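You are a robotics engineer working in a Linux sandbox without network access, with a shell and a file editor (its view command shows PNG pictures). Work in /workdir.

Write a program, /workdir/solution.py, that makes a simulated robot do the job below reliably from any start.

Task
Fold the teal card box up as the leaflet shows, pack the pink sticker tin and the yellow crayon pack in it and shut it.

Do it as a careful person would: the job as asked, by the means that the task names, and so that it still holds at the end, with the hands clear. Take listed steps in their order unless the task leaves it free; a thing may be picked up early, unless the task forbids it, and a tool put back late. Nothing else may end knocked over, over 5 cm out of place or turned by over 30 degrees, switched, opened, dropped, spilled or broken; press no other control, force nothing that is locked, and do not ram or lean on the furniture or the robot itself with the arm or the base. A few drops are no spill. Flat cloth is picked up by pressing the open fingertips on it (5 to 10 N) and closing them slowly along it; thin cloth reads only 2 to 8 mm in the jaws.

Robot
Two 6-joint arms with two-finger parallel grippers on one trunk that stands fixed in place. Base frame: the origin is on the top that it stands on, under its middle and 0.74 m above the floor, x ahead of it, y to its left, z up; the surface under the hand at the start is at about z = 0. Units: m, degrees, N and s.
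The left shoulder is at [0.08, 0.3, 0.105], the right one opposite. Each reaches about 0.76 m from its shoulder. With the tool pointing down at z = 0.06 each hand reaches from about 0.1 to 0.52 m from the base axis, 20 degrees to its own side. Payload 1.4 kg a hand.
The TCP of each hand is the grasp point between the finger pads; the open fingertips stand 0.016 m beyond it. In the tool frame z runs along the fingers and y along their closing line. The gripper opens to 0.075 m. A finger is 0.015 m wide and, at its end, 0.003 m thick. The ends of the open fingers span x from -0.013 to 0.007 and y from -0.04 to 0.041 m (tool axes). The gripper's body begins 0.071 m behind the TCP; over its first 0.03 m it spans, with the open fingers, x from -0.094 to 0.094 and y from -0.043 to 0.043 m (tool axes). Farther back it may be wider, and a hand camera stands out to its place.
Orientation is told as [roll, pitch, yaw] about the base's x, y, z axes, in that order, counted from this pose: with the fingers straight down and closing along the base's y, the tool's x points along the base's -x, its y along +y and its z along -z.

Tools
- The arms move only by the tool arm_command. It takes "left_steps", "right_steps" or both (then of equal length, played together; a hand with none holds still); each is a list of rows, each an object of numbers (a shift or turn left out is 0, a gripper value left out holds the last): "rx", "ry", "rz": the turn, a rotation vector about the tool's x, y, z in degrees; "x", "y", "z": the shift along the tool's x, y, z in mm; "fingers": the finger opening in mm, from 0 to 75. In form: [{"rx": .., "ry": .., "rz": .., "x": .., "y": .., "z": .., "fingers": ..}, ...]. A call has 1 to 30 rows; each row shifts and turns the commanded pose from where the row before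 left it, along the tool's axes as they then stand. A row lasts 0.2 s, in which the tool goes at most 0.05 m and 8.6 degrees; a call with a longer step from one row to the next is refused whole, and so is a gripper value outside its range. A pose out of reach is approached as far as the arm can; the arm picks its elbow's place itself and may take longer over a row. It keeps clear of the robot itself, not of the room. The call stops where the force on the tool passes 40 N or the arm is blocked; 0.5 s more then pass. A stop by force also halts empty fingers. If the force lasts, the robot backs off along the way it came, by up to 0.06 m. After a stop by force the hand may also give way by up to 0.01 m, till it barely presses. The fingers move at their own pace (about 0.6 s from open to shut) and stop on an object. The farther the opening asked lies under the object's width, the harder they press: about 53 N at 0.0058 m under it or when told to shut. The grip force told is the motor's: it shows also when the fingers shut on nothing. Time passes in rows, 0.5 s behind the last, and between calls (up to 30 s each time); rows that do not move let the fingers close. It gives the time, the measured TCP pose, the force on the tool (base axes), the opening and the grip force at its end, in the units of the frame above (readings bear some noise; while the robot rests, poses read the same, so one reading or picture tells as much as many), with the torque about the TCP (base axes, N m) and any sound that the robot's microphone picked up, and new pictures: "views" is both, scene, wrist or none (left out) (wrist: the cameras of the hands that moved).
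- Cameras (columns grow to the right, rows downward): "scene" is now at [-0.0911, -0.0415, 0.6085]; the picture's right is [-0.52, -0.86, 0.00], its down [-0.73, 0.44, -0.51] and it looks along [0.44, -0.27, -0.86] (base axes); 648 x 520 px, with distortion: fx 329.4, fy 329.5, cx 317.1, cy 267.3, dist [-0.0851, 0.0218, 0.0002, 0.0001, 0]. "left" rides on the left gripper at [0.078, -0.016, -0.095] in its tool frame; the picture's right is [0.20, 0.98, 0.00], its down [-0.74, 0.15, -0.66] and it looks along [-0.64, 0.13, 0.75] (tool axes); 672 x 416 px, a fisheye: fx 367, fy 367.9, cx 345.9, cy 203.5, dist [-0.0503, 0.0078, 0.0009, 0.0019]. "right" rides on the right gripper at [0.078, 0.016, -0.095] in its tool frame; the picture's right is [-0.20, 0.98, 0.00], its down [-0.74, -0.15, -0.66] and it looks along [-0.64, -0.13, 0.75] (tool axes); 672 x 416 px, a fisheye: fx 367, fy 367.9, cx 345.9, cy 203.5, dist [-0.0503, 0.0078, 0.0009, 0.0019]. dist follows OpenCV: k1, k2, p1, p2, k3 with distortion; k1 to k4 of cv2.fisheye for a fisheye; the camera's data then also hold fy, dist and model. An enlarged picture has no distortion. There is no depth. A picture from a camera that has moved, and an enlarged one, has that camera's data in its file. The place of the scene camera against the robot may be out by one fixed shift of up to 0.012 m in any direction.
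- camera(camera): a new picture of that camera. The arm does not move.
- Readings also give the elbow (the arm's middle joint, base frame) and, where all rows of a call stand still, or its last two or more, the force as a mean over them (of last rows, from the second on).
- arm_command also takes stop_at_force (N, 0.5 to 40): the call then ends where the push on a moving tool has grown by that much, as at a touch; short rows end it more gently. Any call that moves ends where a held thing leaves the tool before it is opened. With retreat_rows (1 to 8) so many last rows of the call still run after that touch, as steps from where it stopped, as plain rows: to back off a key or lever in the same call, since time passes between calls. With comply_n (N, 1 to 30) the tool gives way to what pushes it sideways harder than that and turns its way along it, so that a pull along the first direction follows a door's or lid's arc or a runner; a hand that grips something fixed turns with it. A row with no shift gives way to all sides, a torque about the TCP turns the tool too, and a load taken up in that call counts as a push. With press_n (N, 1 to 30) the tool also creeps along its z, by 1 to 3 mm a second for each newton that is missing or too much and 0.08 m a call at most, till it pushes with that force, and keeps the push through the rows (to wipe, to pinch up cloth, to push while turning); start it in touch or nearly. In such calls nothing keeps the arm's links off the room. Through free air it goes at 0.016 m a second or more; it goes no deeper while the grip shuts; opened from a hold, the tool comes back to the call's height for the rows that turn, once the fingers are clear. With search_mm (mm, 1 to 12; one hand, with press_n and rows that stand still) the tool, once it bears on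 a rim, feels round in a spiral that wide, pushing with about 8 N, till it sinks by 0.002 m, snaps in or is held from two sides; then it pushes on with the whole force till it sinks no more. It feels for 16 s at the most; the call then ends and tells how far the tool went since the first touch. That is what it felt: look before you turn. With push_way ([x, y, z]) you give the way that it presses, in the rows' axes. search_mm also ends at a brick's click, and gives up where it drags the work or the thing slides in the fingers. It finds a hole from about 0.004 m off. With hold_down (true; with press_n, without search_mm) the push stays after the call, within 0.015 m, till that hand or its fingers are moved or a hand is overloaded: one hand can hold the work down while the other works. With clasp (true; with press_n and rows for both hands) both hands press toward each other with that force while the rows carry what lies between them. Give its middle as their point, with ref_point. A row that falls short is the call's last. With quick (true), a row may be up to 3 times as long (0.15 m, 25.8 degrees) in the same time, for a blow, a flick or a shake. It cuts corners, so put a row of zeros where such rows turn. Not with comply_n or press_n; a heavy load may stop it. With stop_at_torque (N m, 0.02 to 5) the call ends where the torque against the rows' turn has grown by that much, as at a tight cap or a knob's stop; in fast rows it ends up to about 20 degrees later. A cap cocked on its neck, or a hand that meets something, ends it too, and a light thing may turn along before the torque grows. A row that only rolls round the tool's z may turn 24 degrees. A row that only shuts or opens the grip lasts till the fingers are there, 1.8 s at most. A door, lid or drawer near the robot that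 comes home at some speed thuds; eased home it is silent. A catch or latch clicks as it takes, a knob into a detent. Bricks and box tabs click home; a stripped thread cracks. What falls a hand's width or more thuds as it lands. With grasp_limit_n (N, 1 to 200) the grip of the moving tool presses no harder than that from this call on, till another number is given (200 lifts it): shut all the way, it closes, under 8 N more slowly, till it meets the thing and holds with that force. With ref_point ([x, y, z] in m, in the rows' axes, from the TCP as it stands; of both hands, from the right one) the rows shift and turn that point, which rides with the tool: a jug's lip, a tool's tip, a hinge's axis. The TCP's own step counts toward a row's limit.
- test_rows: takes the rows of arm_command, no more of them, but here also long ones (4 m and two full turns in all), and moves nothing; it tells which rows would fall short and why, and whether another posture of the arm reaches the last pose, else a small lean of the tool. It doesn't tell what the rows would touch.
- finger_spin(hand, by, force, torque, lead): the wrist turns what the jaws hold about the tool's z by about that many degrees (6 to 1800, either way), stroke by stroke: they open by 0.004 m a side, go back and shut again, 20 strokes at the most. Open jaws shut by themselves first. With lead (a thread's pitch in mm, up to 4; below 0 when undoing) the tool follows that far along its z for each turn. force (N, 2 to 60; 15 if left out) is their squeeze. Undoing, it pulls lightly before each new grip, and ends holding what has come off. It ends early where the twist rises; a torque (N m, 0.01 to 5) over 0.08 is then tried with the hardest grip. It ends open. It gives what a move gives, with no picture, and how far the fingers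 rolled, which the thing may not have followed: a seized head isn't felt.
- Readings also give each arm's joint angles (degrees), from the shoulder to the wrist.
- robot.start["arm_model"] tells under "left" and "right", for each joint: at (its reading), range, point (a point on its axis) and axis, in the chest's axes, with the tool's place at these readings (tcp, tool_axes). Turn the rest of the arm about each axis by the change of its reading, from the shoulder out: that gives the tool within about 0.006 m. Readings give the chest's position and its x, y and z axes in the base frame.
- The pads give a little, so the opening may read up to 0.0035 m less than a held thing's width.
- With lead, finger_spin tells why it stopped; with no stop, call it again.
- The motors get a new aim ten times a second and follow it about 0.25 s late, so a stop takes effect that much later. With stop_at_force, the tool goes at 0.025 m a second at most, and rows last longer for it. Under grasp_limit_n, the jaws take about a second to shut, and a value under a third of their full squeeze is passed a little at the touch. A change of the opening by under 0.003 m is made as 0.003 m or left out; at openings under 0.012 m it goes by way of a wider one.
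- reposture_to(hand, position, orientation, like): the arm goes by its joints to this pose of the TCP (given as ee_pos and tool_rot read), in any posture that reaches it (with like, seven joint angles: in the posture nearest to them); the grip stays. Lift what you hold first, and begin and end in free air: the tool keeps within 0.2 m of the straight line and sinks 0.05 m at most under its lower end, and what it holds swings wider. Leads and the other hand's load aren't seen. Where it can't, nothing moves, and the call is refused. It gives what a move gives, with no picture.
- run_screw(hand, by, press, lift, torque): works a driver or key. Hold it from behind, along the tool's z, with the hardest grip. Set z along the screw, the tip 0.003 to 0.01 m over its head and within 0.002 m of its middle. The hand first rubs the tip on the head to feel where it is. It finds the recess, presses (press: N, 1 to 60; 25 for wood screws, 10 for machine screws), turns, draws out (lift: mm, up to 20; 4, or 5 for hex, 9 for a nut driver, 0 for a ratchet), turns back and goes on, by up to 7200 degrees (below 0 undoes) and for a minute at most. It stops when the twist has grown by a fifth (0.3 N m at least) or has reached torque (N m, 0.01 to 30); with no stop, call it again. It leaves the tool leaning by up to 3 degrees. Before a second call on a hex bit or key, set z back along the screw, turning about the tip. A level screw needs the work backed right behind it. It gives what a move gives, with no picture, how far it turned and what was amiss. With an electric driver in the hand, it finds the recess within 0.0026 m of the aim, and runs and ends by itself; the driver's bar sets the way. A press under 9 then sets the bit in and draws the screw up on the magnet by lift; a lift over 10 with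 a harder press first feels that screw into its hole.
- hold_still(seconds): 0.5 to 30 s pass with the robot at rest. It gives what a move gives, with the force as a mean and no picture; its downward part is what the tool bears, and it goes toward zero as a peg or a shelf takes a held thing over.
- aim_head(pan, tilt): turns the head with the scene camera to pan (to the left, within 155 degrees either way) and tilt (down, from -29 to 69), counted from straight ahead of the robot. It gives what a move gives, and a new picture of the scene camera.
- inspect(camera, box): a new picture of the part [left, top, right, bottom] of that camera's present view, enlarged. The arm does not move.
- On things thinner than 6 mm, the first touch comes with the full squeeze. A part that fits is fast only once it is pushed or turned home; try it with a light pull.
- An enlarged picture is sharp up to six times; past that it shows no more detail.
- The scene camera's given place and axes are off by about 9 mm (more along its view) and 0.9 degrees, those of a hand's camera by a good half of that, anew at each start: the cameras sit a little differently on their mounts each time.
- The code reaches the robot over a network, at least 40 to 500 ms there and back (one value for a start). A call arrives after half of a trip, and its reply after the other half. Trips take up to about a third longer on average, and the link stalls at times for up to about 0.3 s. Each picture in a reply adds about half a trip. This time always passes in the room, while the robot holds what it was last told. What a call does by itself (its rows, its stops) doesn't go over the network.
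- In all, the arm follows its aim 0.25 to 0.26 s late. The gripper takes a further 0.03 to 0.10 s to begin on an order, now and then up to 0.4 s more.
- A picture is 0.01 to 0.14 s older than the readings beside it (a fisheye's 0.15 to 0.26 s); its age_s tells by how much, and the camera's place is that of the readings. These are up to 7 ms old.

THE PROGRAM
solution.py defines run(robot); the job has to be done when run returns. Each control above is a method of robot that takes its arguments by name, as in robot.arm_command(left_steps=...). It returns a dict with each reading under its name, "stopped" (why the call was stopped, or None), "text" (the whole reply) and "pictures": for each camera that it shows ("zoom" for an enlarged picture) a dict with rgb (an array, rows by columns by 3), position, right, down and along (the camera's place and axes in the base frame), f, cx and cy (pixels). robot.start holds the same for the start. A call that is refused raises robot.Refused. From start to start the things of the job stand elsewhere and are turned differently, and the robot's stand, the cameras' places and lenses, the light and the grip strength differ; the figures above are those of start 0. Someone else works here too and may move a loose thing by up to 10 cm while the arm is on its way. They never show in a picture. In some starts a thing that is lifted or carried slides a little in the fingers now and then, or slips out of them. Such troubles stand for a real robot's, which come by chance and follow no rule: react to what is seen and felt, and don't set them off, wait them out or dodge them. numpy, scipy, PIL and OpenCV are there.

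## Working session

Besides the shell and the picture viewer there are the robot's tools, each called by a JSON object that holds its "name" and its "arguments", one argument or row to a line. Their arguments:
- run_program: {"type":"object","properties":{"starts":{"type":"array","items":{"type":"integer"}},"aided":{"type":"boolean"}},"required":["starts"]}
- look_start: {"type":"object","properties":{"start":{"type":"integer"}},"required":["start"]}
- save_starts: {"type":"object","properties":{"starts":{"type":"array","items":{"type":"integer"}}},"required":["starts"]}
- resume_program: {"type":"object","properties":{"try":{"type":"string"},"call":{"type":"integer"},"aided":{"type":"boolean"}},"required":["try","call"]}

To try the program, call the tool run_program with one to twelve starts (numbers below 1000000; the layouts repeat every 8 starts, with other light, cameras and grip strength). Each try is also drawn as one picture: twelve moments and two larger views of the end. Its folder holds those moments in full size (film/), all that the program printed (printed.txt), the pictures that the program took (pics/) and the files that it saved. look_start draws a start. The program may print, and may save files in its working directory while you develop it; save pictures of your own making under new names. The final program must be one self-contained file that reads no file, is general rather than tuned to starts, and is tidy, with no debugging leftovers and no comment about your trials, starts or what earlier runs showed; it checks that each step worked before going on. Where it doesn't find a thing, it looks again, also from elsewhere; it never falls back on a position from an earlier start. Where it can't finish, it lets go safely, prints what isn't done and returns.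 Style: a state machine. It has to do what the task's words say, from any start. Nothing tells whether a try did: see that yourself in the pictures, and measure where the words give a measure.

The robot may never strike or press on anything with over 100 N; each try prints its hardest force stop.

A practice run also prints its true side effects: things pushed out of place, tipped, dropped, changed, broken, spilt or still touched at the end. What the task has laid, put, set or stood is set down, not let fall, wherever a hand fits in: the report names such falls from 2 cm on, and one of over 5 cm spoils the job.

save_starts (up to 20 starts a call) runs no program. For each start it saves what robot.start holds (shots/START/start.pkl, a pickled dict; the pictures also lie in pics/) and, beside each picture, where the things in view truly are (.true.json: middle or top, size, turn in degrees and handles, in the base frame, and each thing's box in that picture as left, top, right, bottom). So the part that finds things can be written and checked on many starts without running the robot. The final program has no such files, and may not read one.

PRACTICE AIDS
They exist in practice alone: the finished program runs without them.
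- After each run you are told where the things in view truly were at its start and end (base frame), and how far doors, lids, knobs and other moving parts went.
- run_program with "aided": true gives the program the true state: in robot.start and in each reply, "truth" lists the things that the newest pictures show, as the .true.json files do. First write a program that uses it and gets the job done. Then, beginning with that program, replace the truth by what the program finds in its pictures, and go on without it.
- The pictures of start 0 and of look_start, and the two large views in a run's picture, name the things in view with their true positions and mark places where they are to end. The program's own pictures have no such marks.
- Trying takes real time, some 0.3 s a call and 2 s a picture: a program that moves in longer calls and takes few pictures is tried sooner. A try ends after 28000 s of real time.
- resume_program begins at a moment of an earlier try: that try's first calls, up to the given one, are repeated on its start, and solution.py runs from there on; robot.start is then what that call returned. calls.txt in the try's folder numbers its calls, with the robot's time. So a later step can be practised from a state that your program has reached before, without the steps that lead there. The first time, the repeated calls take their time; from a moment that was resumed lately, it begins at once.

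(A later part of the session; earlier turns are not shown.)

```bash
cd /workdir && cat src/f_job.py
```

```text
# ---------------------------------------------------------------- the job

SURE, LIKELY = 0.85, 0.7
MOST_TRIES, MOST_MOVES, MOST_HITCHES = 10, 6, 40
BOX_ROOM = 18.0
GRIP_PLACES = dict(zip(LID_PARTS, ((-5, -18, -30), (5, 18, 30), (-30, 0, 30))))
POSTS = np.array([[0, 0, 42], *([x, y, 48] for x, y, _ in FOOT.values())])


class Bench:
    """The two arms at work on the box, with what is known of it and of the things around it."""

    def __init__(self, rig):
        self.rig, self.eyes = rig, Eyes(rig)
        self.box, self.leaflet, self.table, self.items, self.packed = None, None, None, {}, {}
        self.working, self.hoped, self.wary, self.loose = None, None, [], CREASES
        self.moves, self.bound_for, self.tries = 0, [], collections.Counter()

    @property
    def around(self):
        blocks = [(self.leaflet @ SHEET @ shift(0, 40, 150), np.array([213.0, 43, 152])),
                  (self.leaflet @ shift(0, 50, 125), np.array([213.0, 50, 125])),
                  (self.table @ shift(TABLE[0] + 100), np.array([100.0, 2000, 2000])),
                  (self.table @ shift(0, TABLE[1] + 100), np.array([2000.0, 100, 2000]))]
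        return Room(blocks + [(place @ shift(z=ITEMS[name][2] / 2), ITEMS[name] / 2) for name, place in self.items.items()],
                    self.rig.offsets, barred=self.rig.barred)

    def room(self):
        return self.around.including(self.box.blocks())

    def survey(self):
        """Find the blank, the leaflet and the table, which stands in a corner of the room, before an arm moves."""
        views = [self.eyes.scene(pan) for pan in (None, 70, -40, 0)]
        for view in views:
            fit = find_blank(view)
            if fit.share > 0.75 and fit.count > 120:
                error = inverse(view.pose) @ fit.pose
                break
        else:
            raise Hitch("the blank is not in view")
        for view in views:
            view.pose = view.pose @ error
        self.box, self.leaflet = fit.box, next((place for view in views if (place := find_leaflet(view, fit.box)) is not None), None)
        if self.leaflet is None:
            raise Hitch("the leaflet is not in view")
        self.table = find_table(views, self.box, self.leaflet)
        for name, view in itertools.product(ITEMS, views):
            if (seen := find_item(view, name, self.table)) and seen[1] < 2 * CLEARLY:
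                self.items[name] = seen[0]

    def parking(self, arm, sights, coming=()):
        """A folded posture near the arm's present one that leaves the head its view of the sights, and the other arm its room."""
        options, eye, room = parkings(arm.hand), self.eyes.whole.pose[:3, 3], self.room()
        aside = np.linalg.norm(cross(balls(arm.hand, options, WIDE)[:, :, None] - eye, unit(sights - eye)), axis=-1)
        hidden = (aside < BALL_RADII[:, None] + 8).any(1).mean(1)
        covers = room.covers(arm.hand, options, WIDE)
        clear = [room.including(self.wary).clearance(arm.hand, options, WIDE), 4 * arms_apart(covers, arm.other().cover(room)),
                 *(arms_apart(covers, cover) for cover in coming)]
        return options[(150 * hidden + 0.1 * np.abs(options - arm.joints())[:, :3].max(1) + 0.3 * np.maximum(20 - PARKINGS[:, 0], 0)
                        - 2 * np.minimum(np.min(clear, 0), 35)).argmin()]

    def make_way(self, arm, poses):
        """Turn the other arm away if it is near where this one is going."""
        other, room = arm.other(), self.room()
        covers = room.covers(arm.hand, joints_for(arm.hand, poses), WIDE)
        if arms_apart(covers, other.cover(room)).min() < 20:
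            other.travel(self.parking(other, 1000 * UP[None], covers), room)

    def park(self, *arms, sights=None):
        """Take the arms out of the head's view of the box, above all of its raised parts."""
        if sights is None:
            wanted = np.isin(RIM_PANEL, [NAMES.index(name) for name in raised(self.box)])
            points = on_panels(panel_frames(self.box), RIM_PANEL, np.c_[RIM_POINT, 0 * RIM_PANEL])
            sights = np.vstack([points[::12], points[wanted][::4]])
        self.eyes.forget()
        for arm in arms or sorted(self.rig.arms.values(), key=lambda arm: arm is self.working):
            arm.travel(self.parking(arm, sights), self.room(), wary=self.wary)

    def lookouts(self, arm, spots, count, room_needed):
        """Joint angles, unlike each other, from which the hand's camera looks at one of these spots."""
        poses = np.array([shift(*spot) @ spin("z", turn) @ spin("x", lean) @ spin("y", tilt) @ shift(-100, 0, 125) @ DOWN
                          for spot in spots for turn in range(0, 360, 20) for lean in (-18, 0, 18) for tilt in (-10, 12, 30)])
        joints, room = joints_for(arm.hand, poses), self.room().including([], arm.other().cover(self.around))
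        joints = joints[(room.joint_room(arm.hand, joints) > 5) & (np.abs(joints[:, 0]) < 112)]
        clear = room.clearance(arm.hand, joints, WIDE) if len(joints) else np.zeros(0)
        joints, chosen = joints[clear > room_needed], []
        while len(chosen) < min(count, len(joints)):
            away = [np.linalg.norm((joints - taken) * [1, 1, 1, 1, 1, 0.4], axis=-1) for taken in chosen]
            chosen.append(joints[np.min(away, 0).argmax() if away else np.linalg.norm(joints - np.median(joints, 0), axis=-1).argmin()])
        return chosen

    def calibrate(self):
        """Show the flat blank to all three cameras, and so find their mounts' errors and those of the arms' readings."""
        self.park()
        self.eyes.scene(0)
        rough, view = self.box.place, self.eyes.close_up(self.corners())
        fit, shots = max((Fit(view, seed, 30, (1.0, 12)) for seed in places_near(view, self.box)), key=Fit.merit), []
        if fit.share < 0.75:
            raise Hitch("the blank is not where it was seen")
        self.box, head_pose, put_right = fit.box, fit.pose, HOME
        for hand, arm in self.rig.arms.items():
            views = []
            for joints in self.lookouts(arm, carry(self.box.place, [(0, v, 0) for v in (-60, 50, 160)]), 5, 40):
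                arm.travel(joints, self.room(), WIDE)
                views.append(self.eyes.wrist(arm))
                fit = max((Fit(views[-1], self.box.changed(shift(dx, dy) @ put_right @ self.box.place), camera=(2.5, 20), reaches=FAR)
                           for dx in (-25, 0, 25) for dy in (-25, 0, 25)), key=Fit.merit)
                if fit.share < 0.85: P("shot", hand, joints, fit.count, round(fit.share, 2))
                if fit.count > 60 and fit.share > 0.75:
                    shots.append((hand, arm.joints() - arm.offsets, self.box.place @ inverse(fit.box.place) @ fit.pose))
                    put_right = self.eyes.solve(shots)
            if sum(shot[0] == hand for shot in shots) < 3:
                raise Hitch(f"the {hand} hand's camera does not see the blank")
            self.eyes.set_mount(hand, views)
            self.park(arm)
        put_right = self.eyes.solve(shots)
        self.eyes.head_error = self.eyes.head_error @ inverse(view.pose) @ put_right @ head_pose
        self.box = self.box.changed(put_right @ self.box.place)
        self.leaflet, self.table = (self.box.place @ inverse(rough) @ place for place in (self.leaflet, self.table))
        leaflet = find_leaflet(self.eyes.scene(), self.box)
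        self.eyes.leaflet = self.leaflet = self.leaflet if leaflet is None else leaflet
        if Rim(self.eyes.close_up(self.corners()), self.box).share(within=4)[1] < LIKELY:
            raise Hitch("the blank has been moved meanwhile")

    def views_of(self, spot, count):
        """Pictures by the hands' cameras, the nearer hand's first, of a spot that the head can't see well."""
        for arm in sorted(self.rig.arms.values(), key=lambda arm: np.linalg.norm(spot - FOOT[arm.hand])):
            for joints in self.lookouts(arm, [spot], count, 20):
                arm.travel(joints, self.room(), WIDE)
                yield self.eyes.wrist(arm)
            self.park(arm)

    def locate(self, name):
        """Find where a thing lies now: with the head, then from close by wherever it was glimpsed or last seen, then all over."""
        def spots():
            yield from (place[:3, 3] for place in glimpses[:1] + known)
            yield from carry(self.table, [(u, v, 0) for u in (-190, 30) for v in range(-500, 501, 250)])

        def shown_by(view):
            seen = find_item(view, name, self.table)
            P("   locate", name, seen and (unplanar(seen[0]), round(seen[1], 1)), TRUTH[name]["centre"], TRUTH[name]["yaw"])
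            if seen:
                glimpses.insert(0, seen[0])
            return seen and seen[1] < CLEARLY

        glimpses, known = [], [self.items[name]] if name in self.items else []
        found = shown_by(self.eyes.scene())
        for spot in () if found else spots():
            if min(np.linalg.norm(spot - foot) for foot in FOOT.values()) < 750 and (found := any(map(shown_by, self.views_of(spot, 2)))):
                break
        self.park()
        if not found:
            raise Hitch(f"the {name} is not in view")
        self.items[name] = glimpses[0]
        return glimpses[0]

    def locate_items(self):
        for name in ITEMS:
            if name not in self.packed:
                self.locate(name)

    def corners(self, box=None):
        return np.vstack(list((box or self.box).corners().values()))

    def register(self, arm, needed=True):
        """Check the box by the hand's camera, which shows more than the head's."""
        seen = self.eyes.register(arm, self.box, self.loose, needed)
        if any(abs(seen.folds[name] - self.box.folds[name]) > 12 for name in CREASES):
            self.box, self.hoped = seen, None
            raise Hitch("a panel stands otherwise than it seemed")

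    def sighting(self, guesses, moved):
        """The best fit to the head's view that one of these guesses leads to."""
        self.box = guesses[0]
        with contextlib.suppress(NoWay):
            self.park()
        view = self.eyes.close_up(np.vstack([self.corners(guess) for guess in guesses]))
        place = max((Fit(view, guess, 15) for guess in guesses), key=Fit.merit).box.place
        LOOKS.append((self.rig.calls, guesses, moved, self.loose, place))
        return max((follow(view, guess.changed(place), moved, self.loose, 15) for guess in guesses[:1 + bool(moved)]), key=Fit.merit)

    def look(self):
        """Find the box's place and folds anew, whether the last stroke has worked or not; search if it is not as guessed."""
        def wider_views():
            yield self.eyes.scene()
            if fit.share < LIKELY:
                yield from self.views_of(guesses[0].place[:3, 3], 2)

        guesses = [self.box] if self.hoped is None else [self.hoped, self.box]
        moved = [name for name in CREASES if guesses[0].folds[name] != self.box.folds[name]]
        shapes = [{name: guess.folds[name] for name in moved} for guess in guesses] + LID_SWING * (self.loose != CREASES)
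        try:
            fit = self.sighting(guesses, moved)
            for view in wider_views() if fit.share < SURE else ():
                P("   unsure", fit.count, round(fit.share, 2))
                fit = max(fit, self.sighting([seek_box(view, guesses[0] if fit.share < LIKELY else fit.box, shapes)], moved), key=Fit.merit)
                if fit.share >= SURE:
                    break
        finally:
            self.box = guesses[-1]
        compare(fit.box, "look %d %.2f" % (fit.count, fit.share))
        if fit.share < LIKELY:
            raise Hitch("the box is not made out")
        self.box, self.hoped, self.wary = fit.box, None, []

    def perform(self, stroke, hoped):
        """Do a stroke where the box lies, then look at the result; hoped: the box as it should be then."""
        score, hand, way, holds = stroke.best(self.box.place, self.around, WORKABLE)
        settings = stroke.settings[way or 0]
        P("--", type(stroke).__name__, getattr(stroke, "name", ""), round(score, 1), hand, settings if "array" not in repr(settings) else "", *[carry(inverse(self.box.place) @ hold, [0, 0, TIP])[:2] for hold in holds or ()], "call", self.rig.calls)
        if hand is None:
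            raise Hitch("no hand can reach")
        arm = self.rig.arms[hand]
        self.make_way(arm, stroke.key_poses(self.box.place)[way])
        self.working, self.hoped = arm, hoped
        swing = LID_SWING if hoped.folds["lid"] != self.box.folds["lid"] else [{}]
        self.wary = [block for folds in swing for block in self.box.changed(hoped.place, folds).blocks()]
        stroke.do(self, arm, settings, holds)
        if holds:
            stroke.holds[-1].leave(arm.other())
        self.look()

    def let_go(self):
        """Set down what is carried, ease the hands off, open them and draw them back, the helping one last."""
        arms = sorted((arm for arm in self.rig.arms.values() if arm.engaged or arm.loaded), key=lambda arm: arm is not self.working)
        for arm in arms:
            for _ in range(4):
                if arm.loaded and arm.gap() > 30 and arm.pose()[2, 3] > 20:
                    with contextlib.suppress(Hitch):
                        arm.stay(20, press_n=3)
            with contextlib.suppress(Hitch):
                arm.move([arm.pose()])
            with contextlib.suppress(Hitch):
                arm.stay(3, None if arm.gap() < 1 else min(arm.gap() + 25, WIDE), grasp_limit_n=200)
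            arm.loaded = False
        for arm in arms:
            with contextlib.suppress(Hitch):
                arm.back_off(np.clip(125 - arm.pose()[2, 3], 45, 80))
        for arm in arms * 2:
            if arm.pose()[2, 3] < 110:
                with contextlib.suppress(Hitch):
                    arm.rise(125 - arm.pose()[2, 3])

    def room_for_box(self, places, box):
        """At each of these places, the card's least distances from each thing around it, the robot's posts and the table's edges."""
        def distances(points):
            posts = np.linalg.norm(points[:, None, :2] - POSTS[:, :2], axis=-1) - POSTS[:, 2] + 100 * (points[:, 2:] < 10)
            return np.r_[around.distances(points).min(0), posts.min(0), on_table(self.table, points).min() + 40]

        card = np.vstack([np.linspace(a, b, int(np.linalg.norm(b - a) / 30) + 2)[1:]
                          for corners in box.changed(HOME).corners().values() for a, b in zip(corners, np.roll(corners, 1, 0))])
        card, around = card[np.unique(np.round(card / 15), axis=0, return_index=True)[1]], self.around
        return np.array([distances(carry(place, card)) for place in places])

    def is_free(self, start, goal):
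        """Whether the box has its room on the way between two places, or at least what it has at the way's ends."""
        room = self.room_for_box(glide(start, goal, 12), self.box)
        return (room >= np.minimum(BOX_ROOM, room[[0, -1]].min(0) - 1)).all()

    def mover(self, start, goal):
< truncated lines 263-271 >
...s, go better; or None."""
        def score(place, least):
            result = np.inf
            for stroke in strokes:
                result = min(result, stroke.best(place, self.around, least)[0])
                if result <= least:
                    break
            return result

        def cramp(places):
            room = np.min([self.room_for_box(places, box) for box in (self.box, self.box.changed(folds=folds))], (0, 2))
            return np.interp(room, [-50, 3, BOX_ROOM], [110, 7, 0])

        @functools.cache
        def leg_to(index):
            return self.mover(start, goals[index])

        start = self.box.place
        reach, move = score(start, WORKABLE), None
        best = max(reach - cramp([start])[0], WORKABLE - 10)
        if best >= GOOD_ENOUGH - 4 * self.moves and reach > WORKABLE:
            return None
        (x, y, yaw), turns = unplanar(start), np.arange(-90, 91, 10) if self.box.standing() else np.zeros(1)
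        grid = np.array(list(itertools.product(range(150, 451, 20), range(-390, 391, 30), yaw + turns)))
        grid = np.vstack([grid + CHANCE.uniform(-1, 1, 3) * [10, 15, 5 * turns.any()], *self.bound_for])
        goals = [planar(*spot) for spot in grid]
        cramps = cramp(goals)
        costs = cramps + [2 + effort(u - x, v - y, turn - yaw) + 0.02 * max(math.hypot(u - 260, v) - 120, 0) for u, v, turn in grid]
        order = [index for index in np.argsort(costs) if cramps[index] < 7]
        stopovers = CHANCE.permutation([index for index in order if cramps[index] < 2][:200])[:40]
        for index in order:
            cost, goal = costs[index], goals[index]
            if best + cost > 17:
                break
            value = min(score(goal, max(best + cost, -6)), 17.0)
            if value > max(best + cost, -6):
                detours = (leg_to(via) for via in stopovers if best < -4 and leg_to(via) and self.mover(goals[via], goal))
                if stroke := leg_to(index) or next(detours, None):
                    best, move, self.bound_for = value - cost, stroke, [] if leg_to(index) else [grid[index]]
        P("MOVE", move and unplanar(move.goal), round(best, 1))
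        return move or (self.better_place(strokes[-1:], folds) if len(strokes) > 1 else None)

    def better_spot(self, name, aside, zone):
        """A stroke that slides a thing to where a hand can take it, that far aside from the middle and out of the zone; or None."""
        def drawback(way):
            poses = np.array([shift(*way + height * UP) @ lying @ grip for height in (20, 70) for _, grip in grips_across()[:6]])
            clear = max(rooms[hand].clearance(hand, joints_for(hand, poses), WIDE, True).reshape(2, -1).min(0).max() for hand in HANDS)
            remote = min(abs(np.linalg.norm(lying[:3, 3] + way - foot) - 300) for foot in FOOT.values()) * (clear < 7)
            return (0.05 * max(aside - abs(lying[1, 3] + way[1]), 0) + min(2 * max(22 - clear, 0), 30) + 0.05 * remote + 0.005 * np.linalg.norm(way)
                    + 3 * max(32 - zone.distance(outline + way).min(), 0))

        lying, room = self.items[name], self.room()
        room = Room([block for block in room.blocks if np.abs(block[0] - lying)[:2, 3].max() > 1], self.rig.offsets)
        obstacles, rooms = room.including(self.box.blocks(flat_too=True)), {hand: room.including([], idle_cover(room, hand)) for hand in HANDS}
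        outline = carry(lying, ITEMS[name] * [(u, v, 0) for u in np.linspace(-0.5, 0.5, 5) for v in (-0.5, 0, 0.5)])
        need, now = np.minimum(obstacles.distances(outline).min(0) - 2, 12), drawback(np.zeros(3))
        ways = [np.array([dx, dy, 0.0]) for dx in range(-240, 301, 30) for dy in range(-300, 301, 30)] if now > 2 else []
        ways = [way for way in ways if on_table(self.table, outline + way).min() > 25 and obstacles.distance(outline + way).min() > 30
                and (obstacles.distances(outline + np.linspace(0 * way, way, 16)[:, None]).min((0, 1)) >= need).all()]
        for cost, index in sorted((drawback(way), index) for index, way in enumerate(ways))[:60]:
            stroke = Slide(self.box, name, lying, ways[index])
            if cost < now - 1.5 and stroke.best(self.box.place, self.around, 0.0)[1]:
                P("SLIDE", name, unplanar(lying), ways[index], round(now, 1), round(cost, 1))
                return stroke
        return None

    def rearrange(self, name, aside=0, zone=Room([], None)):
        """Slide a thing to a better spot if it needs one, or lies in the zone; tells whether it did."""
        stroke = self.better_spot(name, aside, zone) if self.tries[Slide, name] < MOST_TRIES else None
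        if stroke:
            stroke.vary(self.tries[Slide, name] // 2)
            self.tries[Slide, name] += 1
            self.perform(stroke, self.box)
        return bool(stroke)

    def clear_way(self, stroke, folds):
        """Slide a thing out of the box's way to a place where the stroke can be done; tells whether it did."""
        items, self.items = self.items, {}
        move = self.better_place([stroke], folds)
        self.items = items
        if move is None:
            return False
        self.locate_items()
        zone = Room([block for place in glide(self.box.place, move.goal, 5) for block in self.box.changed(place).blocks(flat_too=True)], None)
        return any(self.rearrange(name, zone=zone) for name in sorted(items, key=lambda name: zone.distance(items[name][:3, 3])))

    def work(self, stroke, folds, then=()):
        """Do the stroke, which is to leave these folds; but move the box instead if it, or those after it, need that."""
        key = type(stroke), stroke.name
        stroke.vary(self.tries[key])
        move = self.better_place([*then, stroke], folds) if self.moves < MOST_MOVES else None
        if not move and not stroke.best(self.box.place, self.around, -2.0)[1] and self.clear_way(stroke, folds):
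            return
        self.moves = self.moves + 1 if move else 0
        if move:
            move.vary(self.moves - 1)
            self.perform(move, self.box.changed(move.goal))
        elif self.tries[key] < MOST_TRIES:
            self.tries[key] += 1
            self.perform(stroke, self.box.changed(folds=folds))
            self.rig.barred.clear()
        else:
            raise Stuck(f"the {stroke.name} has withstood {MOST_TRIES} tries")


def effort(dx, dy, turn):
    return math.hypot(dx, dy) * 0.02 + abs(turn) * 0.04


class Job(Bench):
    """The state machine: each state does one stroke, looks at the result, and names the next state."""

    def __init__(self, rig):
        super().__init__(rig)
        self.steps = [self.get_ready, self.make_room, self.fold_sides, self.turn_ears, self.raise_front_wall, self.roll_inner_wall,
                      self.crease_lid_parts, self.raise_back_wall, self.pack, self.shut]

    def run(self, state):
        step, hitches = state, 0
        while state:
            step = state if state in self.steps else step
            try:
                state = state(step) if state == self.recover else state()
            except Exception as trouble:
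                print(f"{state.__name__}: {trouble}")
                P("HITCH", state.__name__, trouble if isinstance(trouble, (Hitch, Stuck)) else traceback.format_exc())
                state, hitches = self.recover, hitches + 1
                if isinstance(trouble, Stuck) or hitches > MOST_HITCHES:
                    return self.give_up(step)
        print("The box is folded, packed and shut.")

    def recover(self, step):
        self.let_go()
        if step != self.get_ready:
            self.look()
        return step

    def give_up(self, step):
        self.let_go()
        print("Not done:", ", ".join(state.__name__.replace("_", " ") for state in self.steps[self.steps.index(step):]))

    def get_ready(self):
        self.survey()
        self.calibrate()
        return self.make_room

    def make_room(self):
        self.locate_items()
        return self.make_room if any(self.rearrange(name, 360) for name in reversed(ITEMS)) else self.fold_sides

    def first_short(self, names, angle, stroke, slack):
        """The first of these creases that is short of the angle; one that the stroke has worked twice has some slack."""
        return next((name for name in names if self.box.folds[name] < angle - slack * (self.tries[stroke, name] > 1)), None)

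    def leaning(self, names, angle, stroke):
        """The first of these walls that leans too far out for the stroke; it is stood up about once for each try of that."""
        return next((name for name in names if self.box.folds[name] < angle and self.tries[Straighten, name] < 2 + self.tries[stroke]), None)

    def edge_is_up(self, name):
        """Whether a pad can hook under the panel's edge; a low edge will do when lifting it again has not helped."""
        return self.box.edge_height(name) > (8 if self.tries[LiftEdge, name] > 2 + self.tries[FoldOver, name] else 12.5)

    def lay_over(self, name, places, shape, force, spots, folds, touched=()):
        """Lift a flat panel's edge, or fold over a panel whose edge is up."""
        if self.edge_is_up(name):
            self.work(FoldOver(self.box, name, places, shape, force, spots, touched), folds)
        else:
            lifted = {name: max(self.box.folds[name] + 5, 15)}
            self.work(LiftEdge(self.box, name, places), lifted,
                      [FoldOver(self.box.changed(folds=lifted), name, places, shape, force, spots, touched)])

    def fold_sides(self):
        name = self.first_short(SIDES, 81, FoldOver, 3)
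        if name is None:
            return self.turn_ears
        way = 1 if name == SIDES[0] else -1
        spots = [(-way * u, v, cost) for u in (0, 50) for v, cost in ((-170, 10), (-110, 6), (-60, 0), (60, 0), (110, 6), (170, 10))]
        ears = family(name)[1:]
        self.lay_over(name, (-30, -15, 0, 15, 30), {name: [156]}, 28, spots, {name: 86} | dict.fromkeys(ears, -35), ears)
        return self.fold_sides

    def turn_ears(self):
        name = self.first_short(EARS[:2], 83, TurnEar, 8) or self.first_short(EARS[2:], 76, TurnEar, 4)
        if name is None:
            return self.raise_front_wall
        lifted = self.edge_is_up("inner wall")
        if name in EARS[2:] and not lifted:
            self.work(LiftEdge(self.box, "inner wall", (-40, -20, 0, 20, 40)), {"inner wall": 15})
            return self.turn_ears
        spots = [(u, v, cost) for u in (-50, 0, 50)
                 for v, cost in ((-170, 3), (-110, 1), (-40, 0), (40, 0), (110, 1), (170, 3), (240, 4))[int(lifted):]]
        pinch, rest = (20, 84) if name in EARS[2:] else (4, 89)
        self.work(TurnEar(self.box, name, pinch, spots), {name: rest})
        return self.turn_ears

    def raise_front_wall(self):
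        if self.box.folds["front wall"] > 30:
            return self.roll_inner_wall
        spots = [(u, v, cost) for u in (-45, -20, 0, 20, 45) for v, cost in ((20, 0), (40, 0), (55, 1))]
        self.lay_over("inner wall", (-20, 0, 20), dict(zip(FRONT, ([35, 88], [10, 9], [22, 21]))), 0, spots, dict(zip(FRONT, (43, 1, 12))))
        return self.raise_front_wall

    def roll_inner_wall(self):
        if self.box.folds["front wall"] > 84 and sum(self.box.folds[name] for name in FRONT) > 255:
            locked = FRONT + SIDES + EARS[2:]
            self.box, self.loose = self.box.changed(folds=dict.fromkeys(locked, 90)), [name for name in CREASES if name not in locked]
            return self.crease_lid_parts
        if name := self.leaning(SIDES, 86, (RollInnerWall, "inner wall")):
            self.work(Straighten(self.box, name, (-30, 0, 30), 94), {name: 89})
        else:
            self.work(RollInnerWall(self.box), dict.fromkeys(FRONT + SIDES + EARS[2:], 90))
        return self.roll_inner_wall

    def crease_lid_parts(self):
        name = self.first_short(LID_PARTS[:2], 84, FoldOver, 3) or self.first_short(LID_PARTS[2:], 45, FoldOver, 5)
        if name is None:
            return self.raise_back_wall
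        way = {"right lid wing": 1, "left lid wing": -1, "lid flap": 0}[name]
        if way:
            spots = [(-way * u, v, cost) for u in (0, 35, 60) for v, cost in ((180, 1), (220, 0), (260, 0))]
        else:
            spots = [(u, v, abs(u) * 0.02 + cost) for u in (-45, 0, 45) for v, cost in ((175, 1), (190, 0), (205, 1))]
        far, force = (168, 10) if way else (114, 0)
        self.lay_over(name, GRIP_PLACES[name], {name: [far]}, force, spots, {name: sprung(far)})
        return self.crease_lid_parts

    def raise_back_wall(self):
        if self.box.folds["back wall"] > 30:
            return self.pack
        if sum(self.box.folds[name] for name in HINGES) < 30:
            self.work(LiftLid(self.box), {"back wall": 19, "lid": 22})
        else:
            self.work(PushLid(self.box), {"back wall": 35, "lid": 19})
        return self.raise_back_wall

    def pack(self):
        name = next((name for name in ITEMS if name not in self.packed), None)
        if name is None:
            return self.shut
        inside = inverse(self.box.place) @ self.locate(name)
        corners = carry(inside, ITEMS[name] * [(u, v, 0) for u in (-0.5, 0.5) for v in (-0.5, 0.5)])
        if (np.abs(corners[:, :2]) < [92, 82]).all():
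            self.packed[name] = inside
            del self.items[name]
        elif not self.rearrange(name):
            self.work(Pack(self.box, name, self.items[name], self.free_places(name)), {})
        return self.pack

    def free_places(self, name):
        """Places on the box's floor for a thing, with their costs: beside the other one, failing that on top of it."""
        places = [(0, shift(x, 3, CARD) @ spin("z", 90)) for x in (-37, 37)] + [(3, shift(0, y, CARD)) for y in (-31, 37)]
        for other, place in self.packed.items():
            taken = Room([(place, ITEMS[other] * [0.5, 0.5, 1])], None)
            rim = (ITEMS[name] + [6, 18, 0]) * [(u, v, 0) for u in np.linspace(-0.5, 0.5, 9) for v in np.linspace(-0.5, 0.5, 5)]
            places = ([(cost, goal) for cost, goal in places if taken.distance(carry(goal, rim)).min() > 0]
                      or [(0, shift(z=CARD + ITEMS[other][2]) @ place)])
        return places

    def shut(self):
        wall, lid = (self.box.folds[name] for name in HINGES)
        if wall > 84 and wall + lid > 177:
            return None
        if wall > 80 and lid > 71:
            self.work(PressLid(self.box, min(3 * self.tries[PressLid, "lid"], 9)), {"back wall": 89, "lid": 91, "lid flap": 88})
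        elif name := self.leaning(LID_PARTS[:2], 84, (TuckFlap, "lid")):
            self.work(Straighten(self.box, name, GRIP_PLACES[name], 104), {name: 89})
        else:
            self.work(TuckFlap(self.box, min(3 * self.tries[TuckFlap, "lid"], 6)), {"back wall": 88, "lid": 90, "lid flap": 88})
        return self.shut


def run(robot):
    job = Job(Rig(robot))
    job.run(job.get_ready)
```

```bash
cd /workdir && sed -n 258,274p src/f_job.py && cat src/e_strokes.py | head -330
```

```text
        """Whether the box has its room on the way between two places, or at least what it has at the way's ends."""
        room = self.room_for_box(glide(start, goal, 12), self.box)
        return (room >= np.minimum(BOX_ROOM, room[[0, -1]].min(0) - 1)).all()

    def mover(self, start, goal):
        """The stroke that takes the box straight from one place to another, if that can be done."""
        if not self.is_free(start, goal):
            return None
        box = self.box.changed(start)
        stroke = Carry(box, goal) if box.standing() else Drag(box, goal)
        return stroke if stroke.best(start, self.around, 0.0)[1] else None

    def better_place(self, strokes, folds):
        """A stroke that moves the box to or toward a place where these strokes, which make these folds, go better; or None."""
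        def score(place, least):
            result = np.inf
            for stroke in strokes:


# ---------------------------------------------------------------- the strokes

def sprung(angle):
    """Where a crease comes to rest after it was bent this far."""
    return 0.58 * (angle - 15.5)


def grip_wall(job, arm, pose, gap):
    arm.travel(pose @ shift(z=-45), job.room(), gap)
    job.register(arm)
    arm.move([pose @ shift(z=-40), pose])
    arm.stay(3, 0, grasp_limit_n=20)
    show(arm, "gripped")
    if arm.gap() > 8:
        raise Hitch("the wall is not between the pads")


class LiftEdge(Stroke):
    """Pinch a flat panel between its edge and a fingertip pressed just behind its crease, and roll it up a little."""
    BEHIND, DIP, ROLL, PUSH = 4.5, -3.0, 36.0, 22

    def __init__(self, box, name, places):
        self.name, self.crease, self.gap = name, box.changed(HOME).crease(name), EDGE[name] + 16
        super().__init__(box, [(abs(x - np.mean(places)) * 0.04 + abs(tilt) * 0.4,
                                [self.pose(x, tilt, flip, lean) for lean in (self.DIP, self.ROLL)], (x, tilt, flip))
                               for x in places for tilt in (0, -10, 10) for flip in FLIPS], self.gap, family(name))

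    def pose(self, x, tilt, flip, lean):
        return fingertip(self.crease @ shift(x, -self.BEHIND, CARD / 2) @ spin("x", lean) @ spin("y", tilt), flip, self.gap / 2)

    def level(self, arm, axis):
        """Lean the pressed hand until its load has just passed to the finger on the card, the other still by the table."""
        def lean(angle):
            pivot = shift(*carry(arm.aim(), [0, 0, TIP]))
            arm.play([pivot @ twist(np.r_[axis * angle, 0, 0, 0]) @ inverse(pivot) @ arm.aim()] * 3, press_n=self.PUSH)

        def on_card():
            return arm.torque() @ axis < -0.25

        for step, wanted in (-1.5, False), (1.0, True):
            for _ in range(9):
                if on_card() == wanted:
                    break
                lean(step)

    def do(self, job, arm, settings, holds):
        landing, pivot = job.box.place @ self.pose(*settings, self.DIP), job.box.place @ self.crease
        arm.travel(shift(z=35) @ landing, job.room(), self.gap)
        job.register(arm)
        arm.move([shift(z=20) @ landing, shift(z=5) @ landing])
        arm.stay(7, press_n=self.PUSH)
        self.level(arm, pivot[:3, 0])
        arm.stay(4, 0, press_n=self.PUSH, grasp_limit_n=14)
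        show(arm, "pinch", job.box.place @ self.crease)
        pivot[:3, 3] = carry(arm.aim(), [0, -settings[2] * arm.gap() / 2, TIP])
        arm.play([pivot @ shift(0, -(angle / 12) ** 2) @ spin("x", angle) @ inverse(pivot) @ arm.aim() for angle in np.arange(4, self.ROLL + 1, 4)],
                 EDGE[self.name] - 8, press_n=self.PUSH, grasp_limit_n=18)
        show(arm, "roll", job.box.place @ self.crease)
        arm.play([shift(z=height) @ arm.aim() for height in (7, 13, 17, 19)], [None, *[self.gap] * 3], grasp_limit_n=200)
        arm.rise(25)


root_of = [None]  # P(
class FoldOver(Stroke):
    """Hook a pad under a panel's raised edge and lay the panel over, farther than it is to stay, since it springs back.

    shape: for the panel and those that rise with it, the creases' angles at a few stations of the stroke.
    """

    def __init__(self, box, name, places, shape, force, spots, touched=()):
        self.name, self.home, self.depth, self.force = name, box.changed(HOME), EDGE[name], force
        self.root = self.home.changed(folds=dict.fromkeys(shape, 0)).frames()[name]
        stations = np.array([[box.folds[panel], *angles] for panel, angles in shape.items()])
        self.angles = np.linspace(stations[:, 0].sum(), stations[:, -1].sum(), 21)
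        folds = [{panel: np.interp(angle, stations.sum(0), row) for panel, row in zip(shape, stations)} for angle in self.angles]
        self.frames = [inverse(self.root) @ self.home.changed(folds=fold).frames()[name] for fold in folds]
        self.under = min(13.0, carry(self.frames[0], [0, self.depth, 0])[2])
        ways = [(abs(x - np.mean(places)) * 0.03 + abs(tilt) * 0.2 + (30 + lean) * 0.45,
                 [self.pose(x, lean, tilt, flip, i) for i in range(0, 21, 5)], (x, lean, tilt, flip))
                for x in places for lean in (-30, -22, -15) for tilt in (-25, -12, 0, 12, 25) for flip in FLIPS]
        super().__init__(box, ways, 36.0, (*shape, *touched), [Press(spots)], folds[15])

    def pad(self, x, lean, i, bite=0.0):
        """Where the outer fingertip is aimed at the stroke's i-th step.

        The edge sticks to the pad, so the hand has to take it over the top of its arc: it aims a little high, and in by bite.
        """
        angle = self.angles[i]
        aim = bite * np.array([0, -np.interp(angle, [90, 130], [1, 0]), np.interp(angle + -lean, [40, 70, 100, 120], [0, 0.4, 0.4, 0])])
        if angle < 90 + lean:
            return carry(self.frames[i], [x, self.depth, -CARD / 2]) + carry(spin("x", lean), aim - self.under * UP)
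        return carry(self.frames[i], [x, self.depth - 13, -CARD / 2]) + carry(spin("x", lean), aim)

    def pose(self, x, lean, tilt, flip, i, bite=0.0):
        lean = np.interp(self.angles[i], [85, 155], [lean, min(lean / 2, -8)])
        return fingertip(self.root @ shift(*self.pad(x, lean, i, bite)) @ spin("x", lean) @ spin("y", tilt), flip, -18.0)

    def lay(self, arm, path, outward):
        """The wrist gives way to the crease's push; from the top of the arc on, the hand aims ahead by as much as it trails."""
        trail = 0.0
        for low, high in ((0, 95), (95, 115), (115, 135), (135, 180)) if self.force else ((0, 180),):
            leads = [max(trail * np.interp(angle, [135, 170], [1, 0.5]) - np.interp(angle, [90, 130], [8, 0]), 0) for angle in self.angles]
            arm.move([shift(*-lead * outward) @ pose for angle, lead, pose in zip(self.angles, leads, path) if low < angle <= high])
            trail = min((carry(arm.pose(), [0, 0, TIP]) - carry(arm.aim(), [0, 0, TIP])) @ outward, 30)
            show(arm, "over %d" % high, root_of[0])

    def do(self, job, arm, settings, holds):
        place, root = job.box.place, job.box.place @ self.root
        root_of[0] = root  # P(
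        start, down = place @ self.pose(*settings, 0, -4), -(root @ spin("x", settings[1]))[:3, 2]
        arm.travel(shift(z=20) @ shift(*-15 * down) @ start, job.room(), self.gap)
        self.holds[0].take(job, arm.other(), holds[0])
        job.register(arm)
        arm.move([shift(*-back * down) @ start for back in (20, 7)])
        arm.stay(6, press_n=3, push=down)
        show(arm, "landed", root)
        sunk = np.clip((arm.pose() - start)[:3, 3] @ down, -9, 9) - np.clip(-arm.force() @ down / 2.2 - 1, 0, 2.5)
        P("   error", round((arm.pose() - start)[:3, 3] @ down, 1), round(sunk, 1))
        place = shift(*sunk * down) @ place
        arm.move([place @ self.pose(*settings, 0, bite) for bite in (-4, 0, 4, 8, 8)])
        show(arm, "hooked", root)
        self.lay(arm, [place @ self.pose(*settings, i, 8) for i in range(21)], root[:3, 1])
        if self.force:
            arm.stay(10, press_n=self.force)
            show(arm, "press", root)
        arm.move([place @ self.pose(*settings, i) for i in range(20, 0, -1) if self.angles[i] > 50])
        arm.rise(35)


class Straighten(Stroke):
    """Take a wall that leans out between the pads, and stand it upright."""

    def __init__(self, box, name, places, angle):
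        self.name = name
        grips = zip(grips_on(box, [name], places), grips_on(box.changed(folds={name: angle}), [name], places))
        super().__init__(box, [(cost, [start @ shift(z=-40), start, end], (start, end)) for (cost, start), (_, end) in grips], 36.0, (name,))

    def do(self, job, arm, settings, holds):
        start, end = job.box.place @ np.array(settings)
        grip_wall(job, arm, start, self.gap)
        arm.move([end], turn=4)
        show(arm, "upright")
        arm.stay(2, self.gap, grasp_limit_n=200)
        arm.back_off(45)


class RollInnerWall(Stroke):
    """Lead the inner wall over the ears with one finger while the other backs the front wall, and squeeze it home.

    The front wall is kept short of upright: past that it would lever the ears in under the inner wall. A firm squeeze keeps
    the tabs from sliding into their slots, so the fingers ease under the other hand's push.
    """
    name = "inner wall"
    # The three creases' angles, the inner fingertip's distance from the last of them, and the hand's lean.
    FREE = ((58, 2, 14, 32, 20), (76, 3, 15, 41, 20), (91, 8, 18, 46, 20), (92, 18, 25, 46, 20), (93, 30, 33, 46, 20),
            (93, 40, 44, 47, 20), (92, 45, 53, 48, 18))
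    BACKED = ((90, 50, 62, 49, 14), (90, 54, 70, 49, 9), (90, 58, 80, 48, 4), (90, 64, 88, 46, 0))

    def __init__(self, box):
        self.home = box.changed(HOME)
        bent = box.folds["wall top"] + box.folds["inner wall"] > 80
        self.stations = (self.from_outside() if bent else self.from_above()) + [self.station(*station, True) for station in self.BACKED]
        keys = np.linspace(0, len(self.stations) - 1, 5).astype(int)
        paths = {way: self.path(*way) for way in itertools.product((-45, -20, 0, 20, 45), (-24, -12, 0, 12, 24), FLIPS)}
        ways = [(abs(way[0]) * 0.05 + abs(way[1]) * 0.2, [path[i][0] for i in keys] + [path[-1][0] @ shift(z=-45)], way) for way, path in paths.items()]
        super().__init__(box, ways, 50.0, (*FRONT, "left front ear", "right front ear"), [Clamp(box), Seat()],
                         dict(zip(FRONT, (90, 40, 40))))

    def station(self, wall, top, inner, reach, lean, backed):
        """The inner fingertip's place, the hand's lean and its opening."""
        frames = self.home.changed(folds=dict(zip(FRONT, (wall, top, inner)))).frames()
        tip = carry(frames["inner wall"], [0, reach, -CARD / 2])
        tip[1] -= np.interp(wall + top + inner, [120, 190], [3, 0])
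        gap = (carry(inverse(frames["front wall"]), tip)[2] + CARD / 2) / (spin("x", lean)[:3, 1] @ frames["front wall"][:3, 2])
        return tip, lean, gap if backed else WIDE

    def from_above(self):
        """The inner finger draws the front wall up by the inner wall."""
        top, inner = (self.home.folds[name] for name in FRONT[1:])
        return [(carry(self.home.frames()["inner wall"], [0, 34, -42]), 20, 40)] + [
            self.station(wall, max(least_top, top), max(least_inner, inner), reach, lean, False)
            for wall, least_top, least_inner, reach, lean in self.FREE]

    def from_outside(self):
        """An inner wall that is bent already would only fold under that finger, so the outer one pushes the front wall up."""
        def behind(wall, off, lean):
            edge = carry(self.home.changed(folds={"front wall": wall}).frames()["front wall"], [0, EDGE["front wall"], -CARD / 2])
            return edge + carry(spin("x", lean), [0, WIDE - off, -12]), lean, WIDE

        wall, top, inner = (self.home.folds[name] for name in FRONT)
        return [behind(wall, 12, 24), behind(max(wall, 70), -3, 24), behind(92, 1, 28), self.station(91, top, inner - 12, 52, 26, True),
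                self.station(91, max(top, 42), max(inner, 58), 49, 18, True)]

    def path(self, x, tilt, flip):
        """The hand's poses and openings."""
        return [(fingertip(shift(x, *tip[1:]) @ spin("x", lean) @ spin("y", tilt), flip, -gap / 2), gap) for tip, lean, gap in self.stations]

    def do(self, job, arm, settings, holds):
        path, clicks = [(job.box.place @ pose, gap) for pose, gap in self.path(*settings)], job.rig.clicks
        arm.travel(shift(z=35) @ path[0][0], job.room(), path[0][1])
        self.holds[0].take(job, arm.other(), holds[0])
        job.register(arm)
        arm.move([shift(z=30) @ path[0][0], path[0][0]])
        poses, gaps = [], []
        for (a, gap_a), (b, gap_b) in zip(path, path[1:]):
            steps = between(a, b, 6, 4)
            poses += steps
            gaps += list(np.linspace(gap_a, gap_b, len(steps) + 1)[1:])
        arm.play(poses, gaps)
        show(arm, "down")
        arm.play([shift(*job.box.place[:3, 1] * (5 - path[-1][1] / 2)) @ arm.aim()] * 6, 0, grasp_limit_n=40)
        show(arm, "squeezed")
        clamp, seat, other = *self.holds, arm.other()
        clamp.leave(other)
        seat.take(job, other, holds[1])
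        seat.push(other, 20)
        if arm.gap() > 12:
            raise Hitch("the inner wall has not gone down")
        for gap in 9.0, 8.6, 9.4, 8.8, 8.2, 9.2:
            if job.rig.clicks < clicks + 2:
                self.seat_tabs(arm, gap, lambda: job.rig.clicks < clicks + 2)
        arm.stay(2, 30, grasp_limit_n=200)
        if job.rig.clicks == clicks + 1:
            seat.push(other, 30)
        if job.rig.clicks > clicks:
            job.box = job.hoped
        arm.back_off(50)

    @staticmethod
    def seat_tabs(arm, gap, is_loose):
        """Guide the tabs over their slots with pads that barely touch, and drive them down, at last with both hands."""
        other = arm.other()
        Seat.push(other, 5)
        arm.stay(3, 14, grasp_limit_n=200)
        arm.stay(3, gap)
        show(arm, "gap %.1f" % arm.rig.reply[arm.hand + "_gripper_force"])
        Seat.push(other, 30)
        if is_loose():
            other.rise(-np.clip((35 - other.force()[2]) / 2.4, 0, 2.5), step=1.3)
            show(other, "sunk")
            arm.rise(-5, step=2.5)
            show(arm, "sunk")
            arm.rise(5)


class TurnEar(Stroke):
    """Sweep an ear round with one finger while the other passes outside its side wall, and pinch the two together.

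    An ear that has not come in yet is first turned between the pads, since a push would only tip its wall over.
    """
    RADIUS, ROUND, TURN = 37.0, 150.0, 100.0

    def __init__(self, box, name, pinch, spots):
        self.name, self.pinch, self.home, turned = name, pinch, box.changed(HOME), box.folds[name] > 40
        self.crease = box.changed(HOME, {PANELS[name][0]: 87}).crease(name)
        self.up, self.first = np.sign(self.crease[2, 0]), (box.folds[name] if turned else sprung(self.TURN)) - 28
        sweeps = {way: [self.station(*way, self.first)[0] @ shift(z=-30)] + [self.station(*way, angle)[0] for angle in np.linspace(self.first, self.ROUND, 4)]
                  for way in itertools.product((-24, -12, 0, 12, 24), FLIPS)}
        turns = {None: []} if turned else {way: [self.held(*way, angle) for angle in (box.folds[name], 30, 65, self.TURN)]
                                           for way in itertools.product((-12, 0, 12, 24), FLIPS)}
        ways = [(abs(sweep[0]) * 0.15 + (abs(turn[0] - 6) * 0.12 if turn else 0), turns[turn] + sweeps[sweep], (turn, sweep))
                for turn in turns for sweep in sweeps]
        super().__init__(box, ways, 30.0, (name, PANELS[name][0]), [Press(spots, 14)], {name: 90})

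    def held(self, tilt, flip, angle):
        """The hand's pose with the ear between its pads. One that is bent back stands askew between the open fingers."""
        wall = PANELS[self.name][0]
        side = np.interp(angle - self.home.folds[self.name], [0, 40], [self.home.folds[wall], 86])
        frame = self.home.changed(folds={self.name: angle, wall: side}).frames()[self.name]
        return fingertip(frame @ shift(6 * self.up, 42, 0) @ spin("x", max(-angle, 0)) @ spin("y", 90 * self.up) @ spin("z", 90) @ spin("y", tilt), flip)

    def station(self, tilt, flip, angle, gap=None):
        """The hand's pose and opening with the ear at that angle."""
        along, inward = carry(spin("x", angle), [0, self.RADIUS, 0])[1:]
        inner = inward - np.interp(angle, [0, 90, 150], [9.5, 4, -1.5])
        inner, outer = (inner, min(inner, np.interp(angle, [120, 150], [-20, -8]))) if gap is None else (gap - CARD / 2, -CARD / 2)
        middle = shift(7 * self.up, along + 8 * math.sin(math.radians(angle)), (inner + outer) / 2)
        return fingertip(self.crease @ middle @ spin("y", 90 * self.up) @ spin("z", 90) @ spin("y", tilt), flip), inner - outer

    def do(self, job, arm, settings, holds):
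        turn, sweep = settings
        stations = [self.station(*sweep, angle) for angle in np.arange(self.ROUND, self.first - 8, -8)[::-1]]
        stations += [self.station(*sweep, angle, gap) for angle, gap in ((156, 22), (162, self.pinch), (162, self.pinch))]
        poses, gaps = [job.box.place @ pose for pose, _ in stations], [gap for _, gap in stations]
        if turn:
            self.turn_in(job, arm, turn, holds[0])
        arm.travel(poses[0] @ shift(z=-40), job.room(), gaps[0])
        if not turn:
            self.holds[0].take(job, arm.other(), holds[0])
        arm.move([poses[0]])
        arm.play(poses, gaps, grasp_limit_n=30)
        arm.stay(2)
        show(arm, "round")
        arm.play(poses[-3:-16:-1], gaps[-3:-16:-1], grasp_limit_n=200)
        show(arm, "back")
        arm.back_off(40)

    def turn_in(self, job, arm, way, hold):
        def held(*angles):
            return [job.box.place @ self.held(*way, angle) for angle in angles]

        start, first = held(self.home.folds[self.name])[0], max(self.home.folds[self.name], 0)
        arm.travel(start @ shift(z=-40), job.room(), 40)
        self.holds[0].take(job, arm.other(), hold)
        job.register(arm)
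        arm.move([start @ shift(z=-35), start, start, *held(first)])
        arm.stay(3, 0, grasp_limit_n=200)
        if arm.gap() > 8:
            raise Hitch("the ear is not between the pads")
        arm.play(held(*np.arange(first, self.TURN, 7), self.TURN, self.TURN))
        show(arm, "turned")
        arm.play(held(*np.linspace(self.TURN, sprung(self.TURN), 8)))
        arm.stay(2, 24)
        show(arm, "loosed")
        arm.back_off(40)
        job.box = job.box.changed(folds={self.name: sprung(self.TURN)})


def lid_stages(box, far, bend):
    """The box as its lid turns that far in all; bend: the lid's own crease at the time when the back wall stands."""
    wall, lid = (box.folds[name] for name in HINGES)
    totals = np.linspace(wall + lid, far, 21)
    walls = np.interp(totals, [wall + lid, 90 + max(bend, lid + 3)], [wall, 90])
    return [box.changed(HOME, dict(zip(HINGES, (wall, total - wall)))) for total, wall in zip(totals, walls)]


def only(box, names):
    return box.blocks(set(PANELS) - set(names))
```

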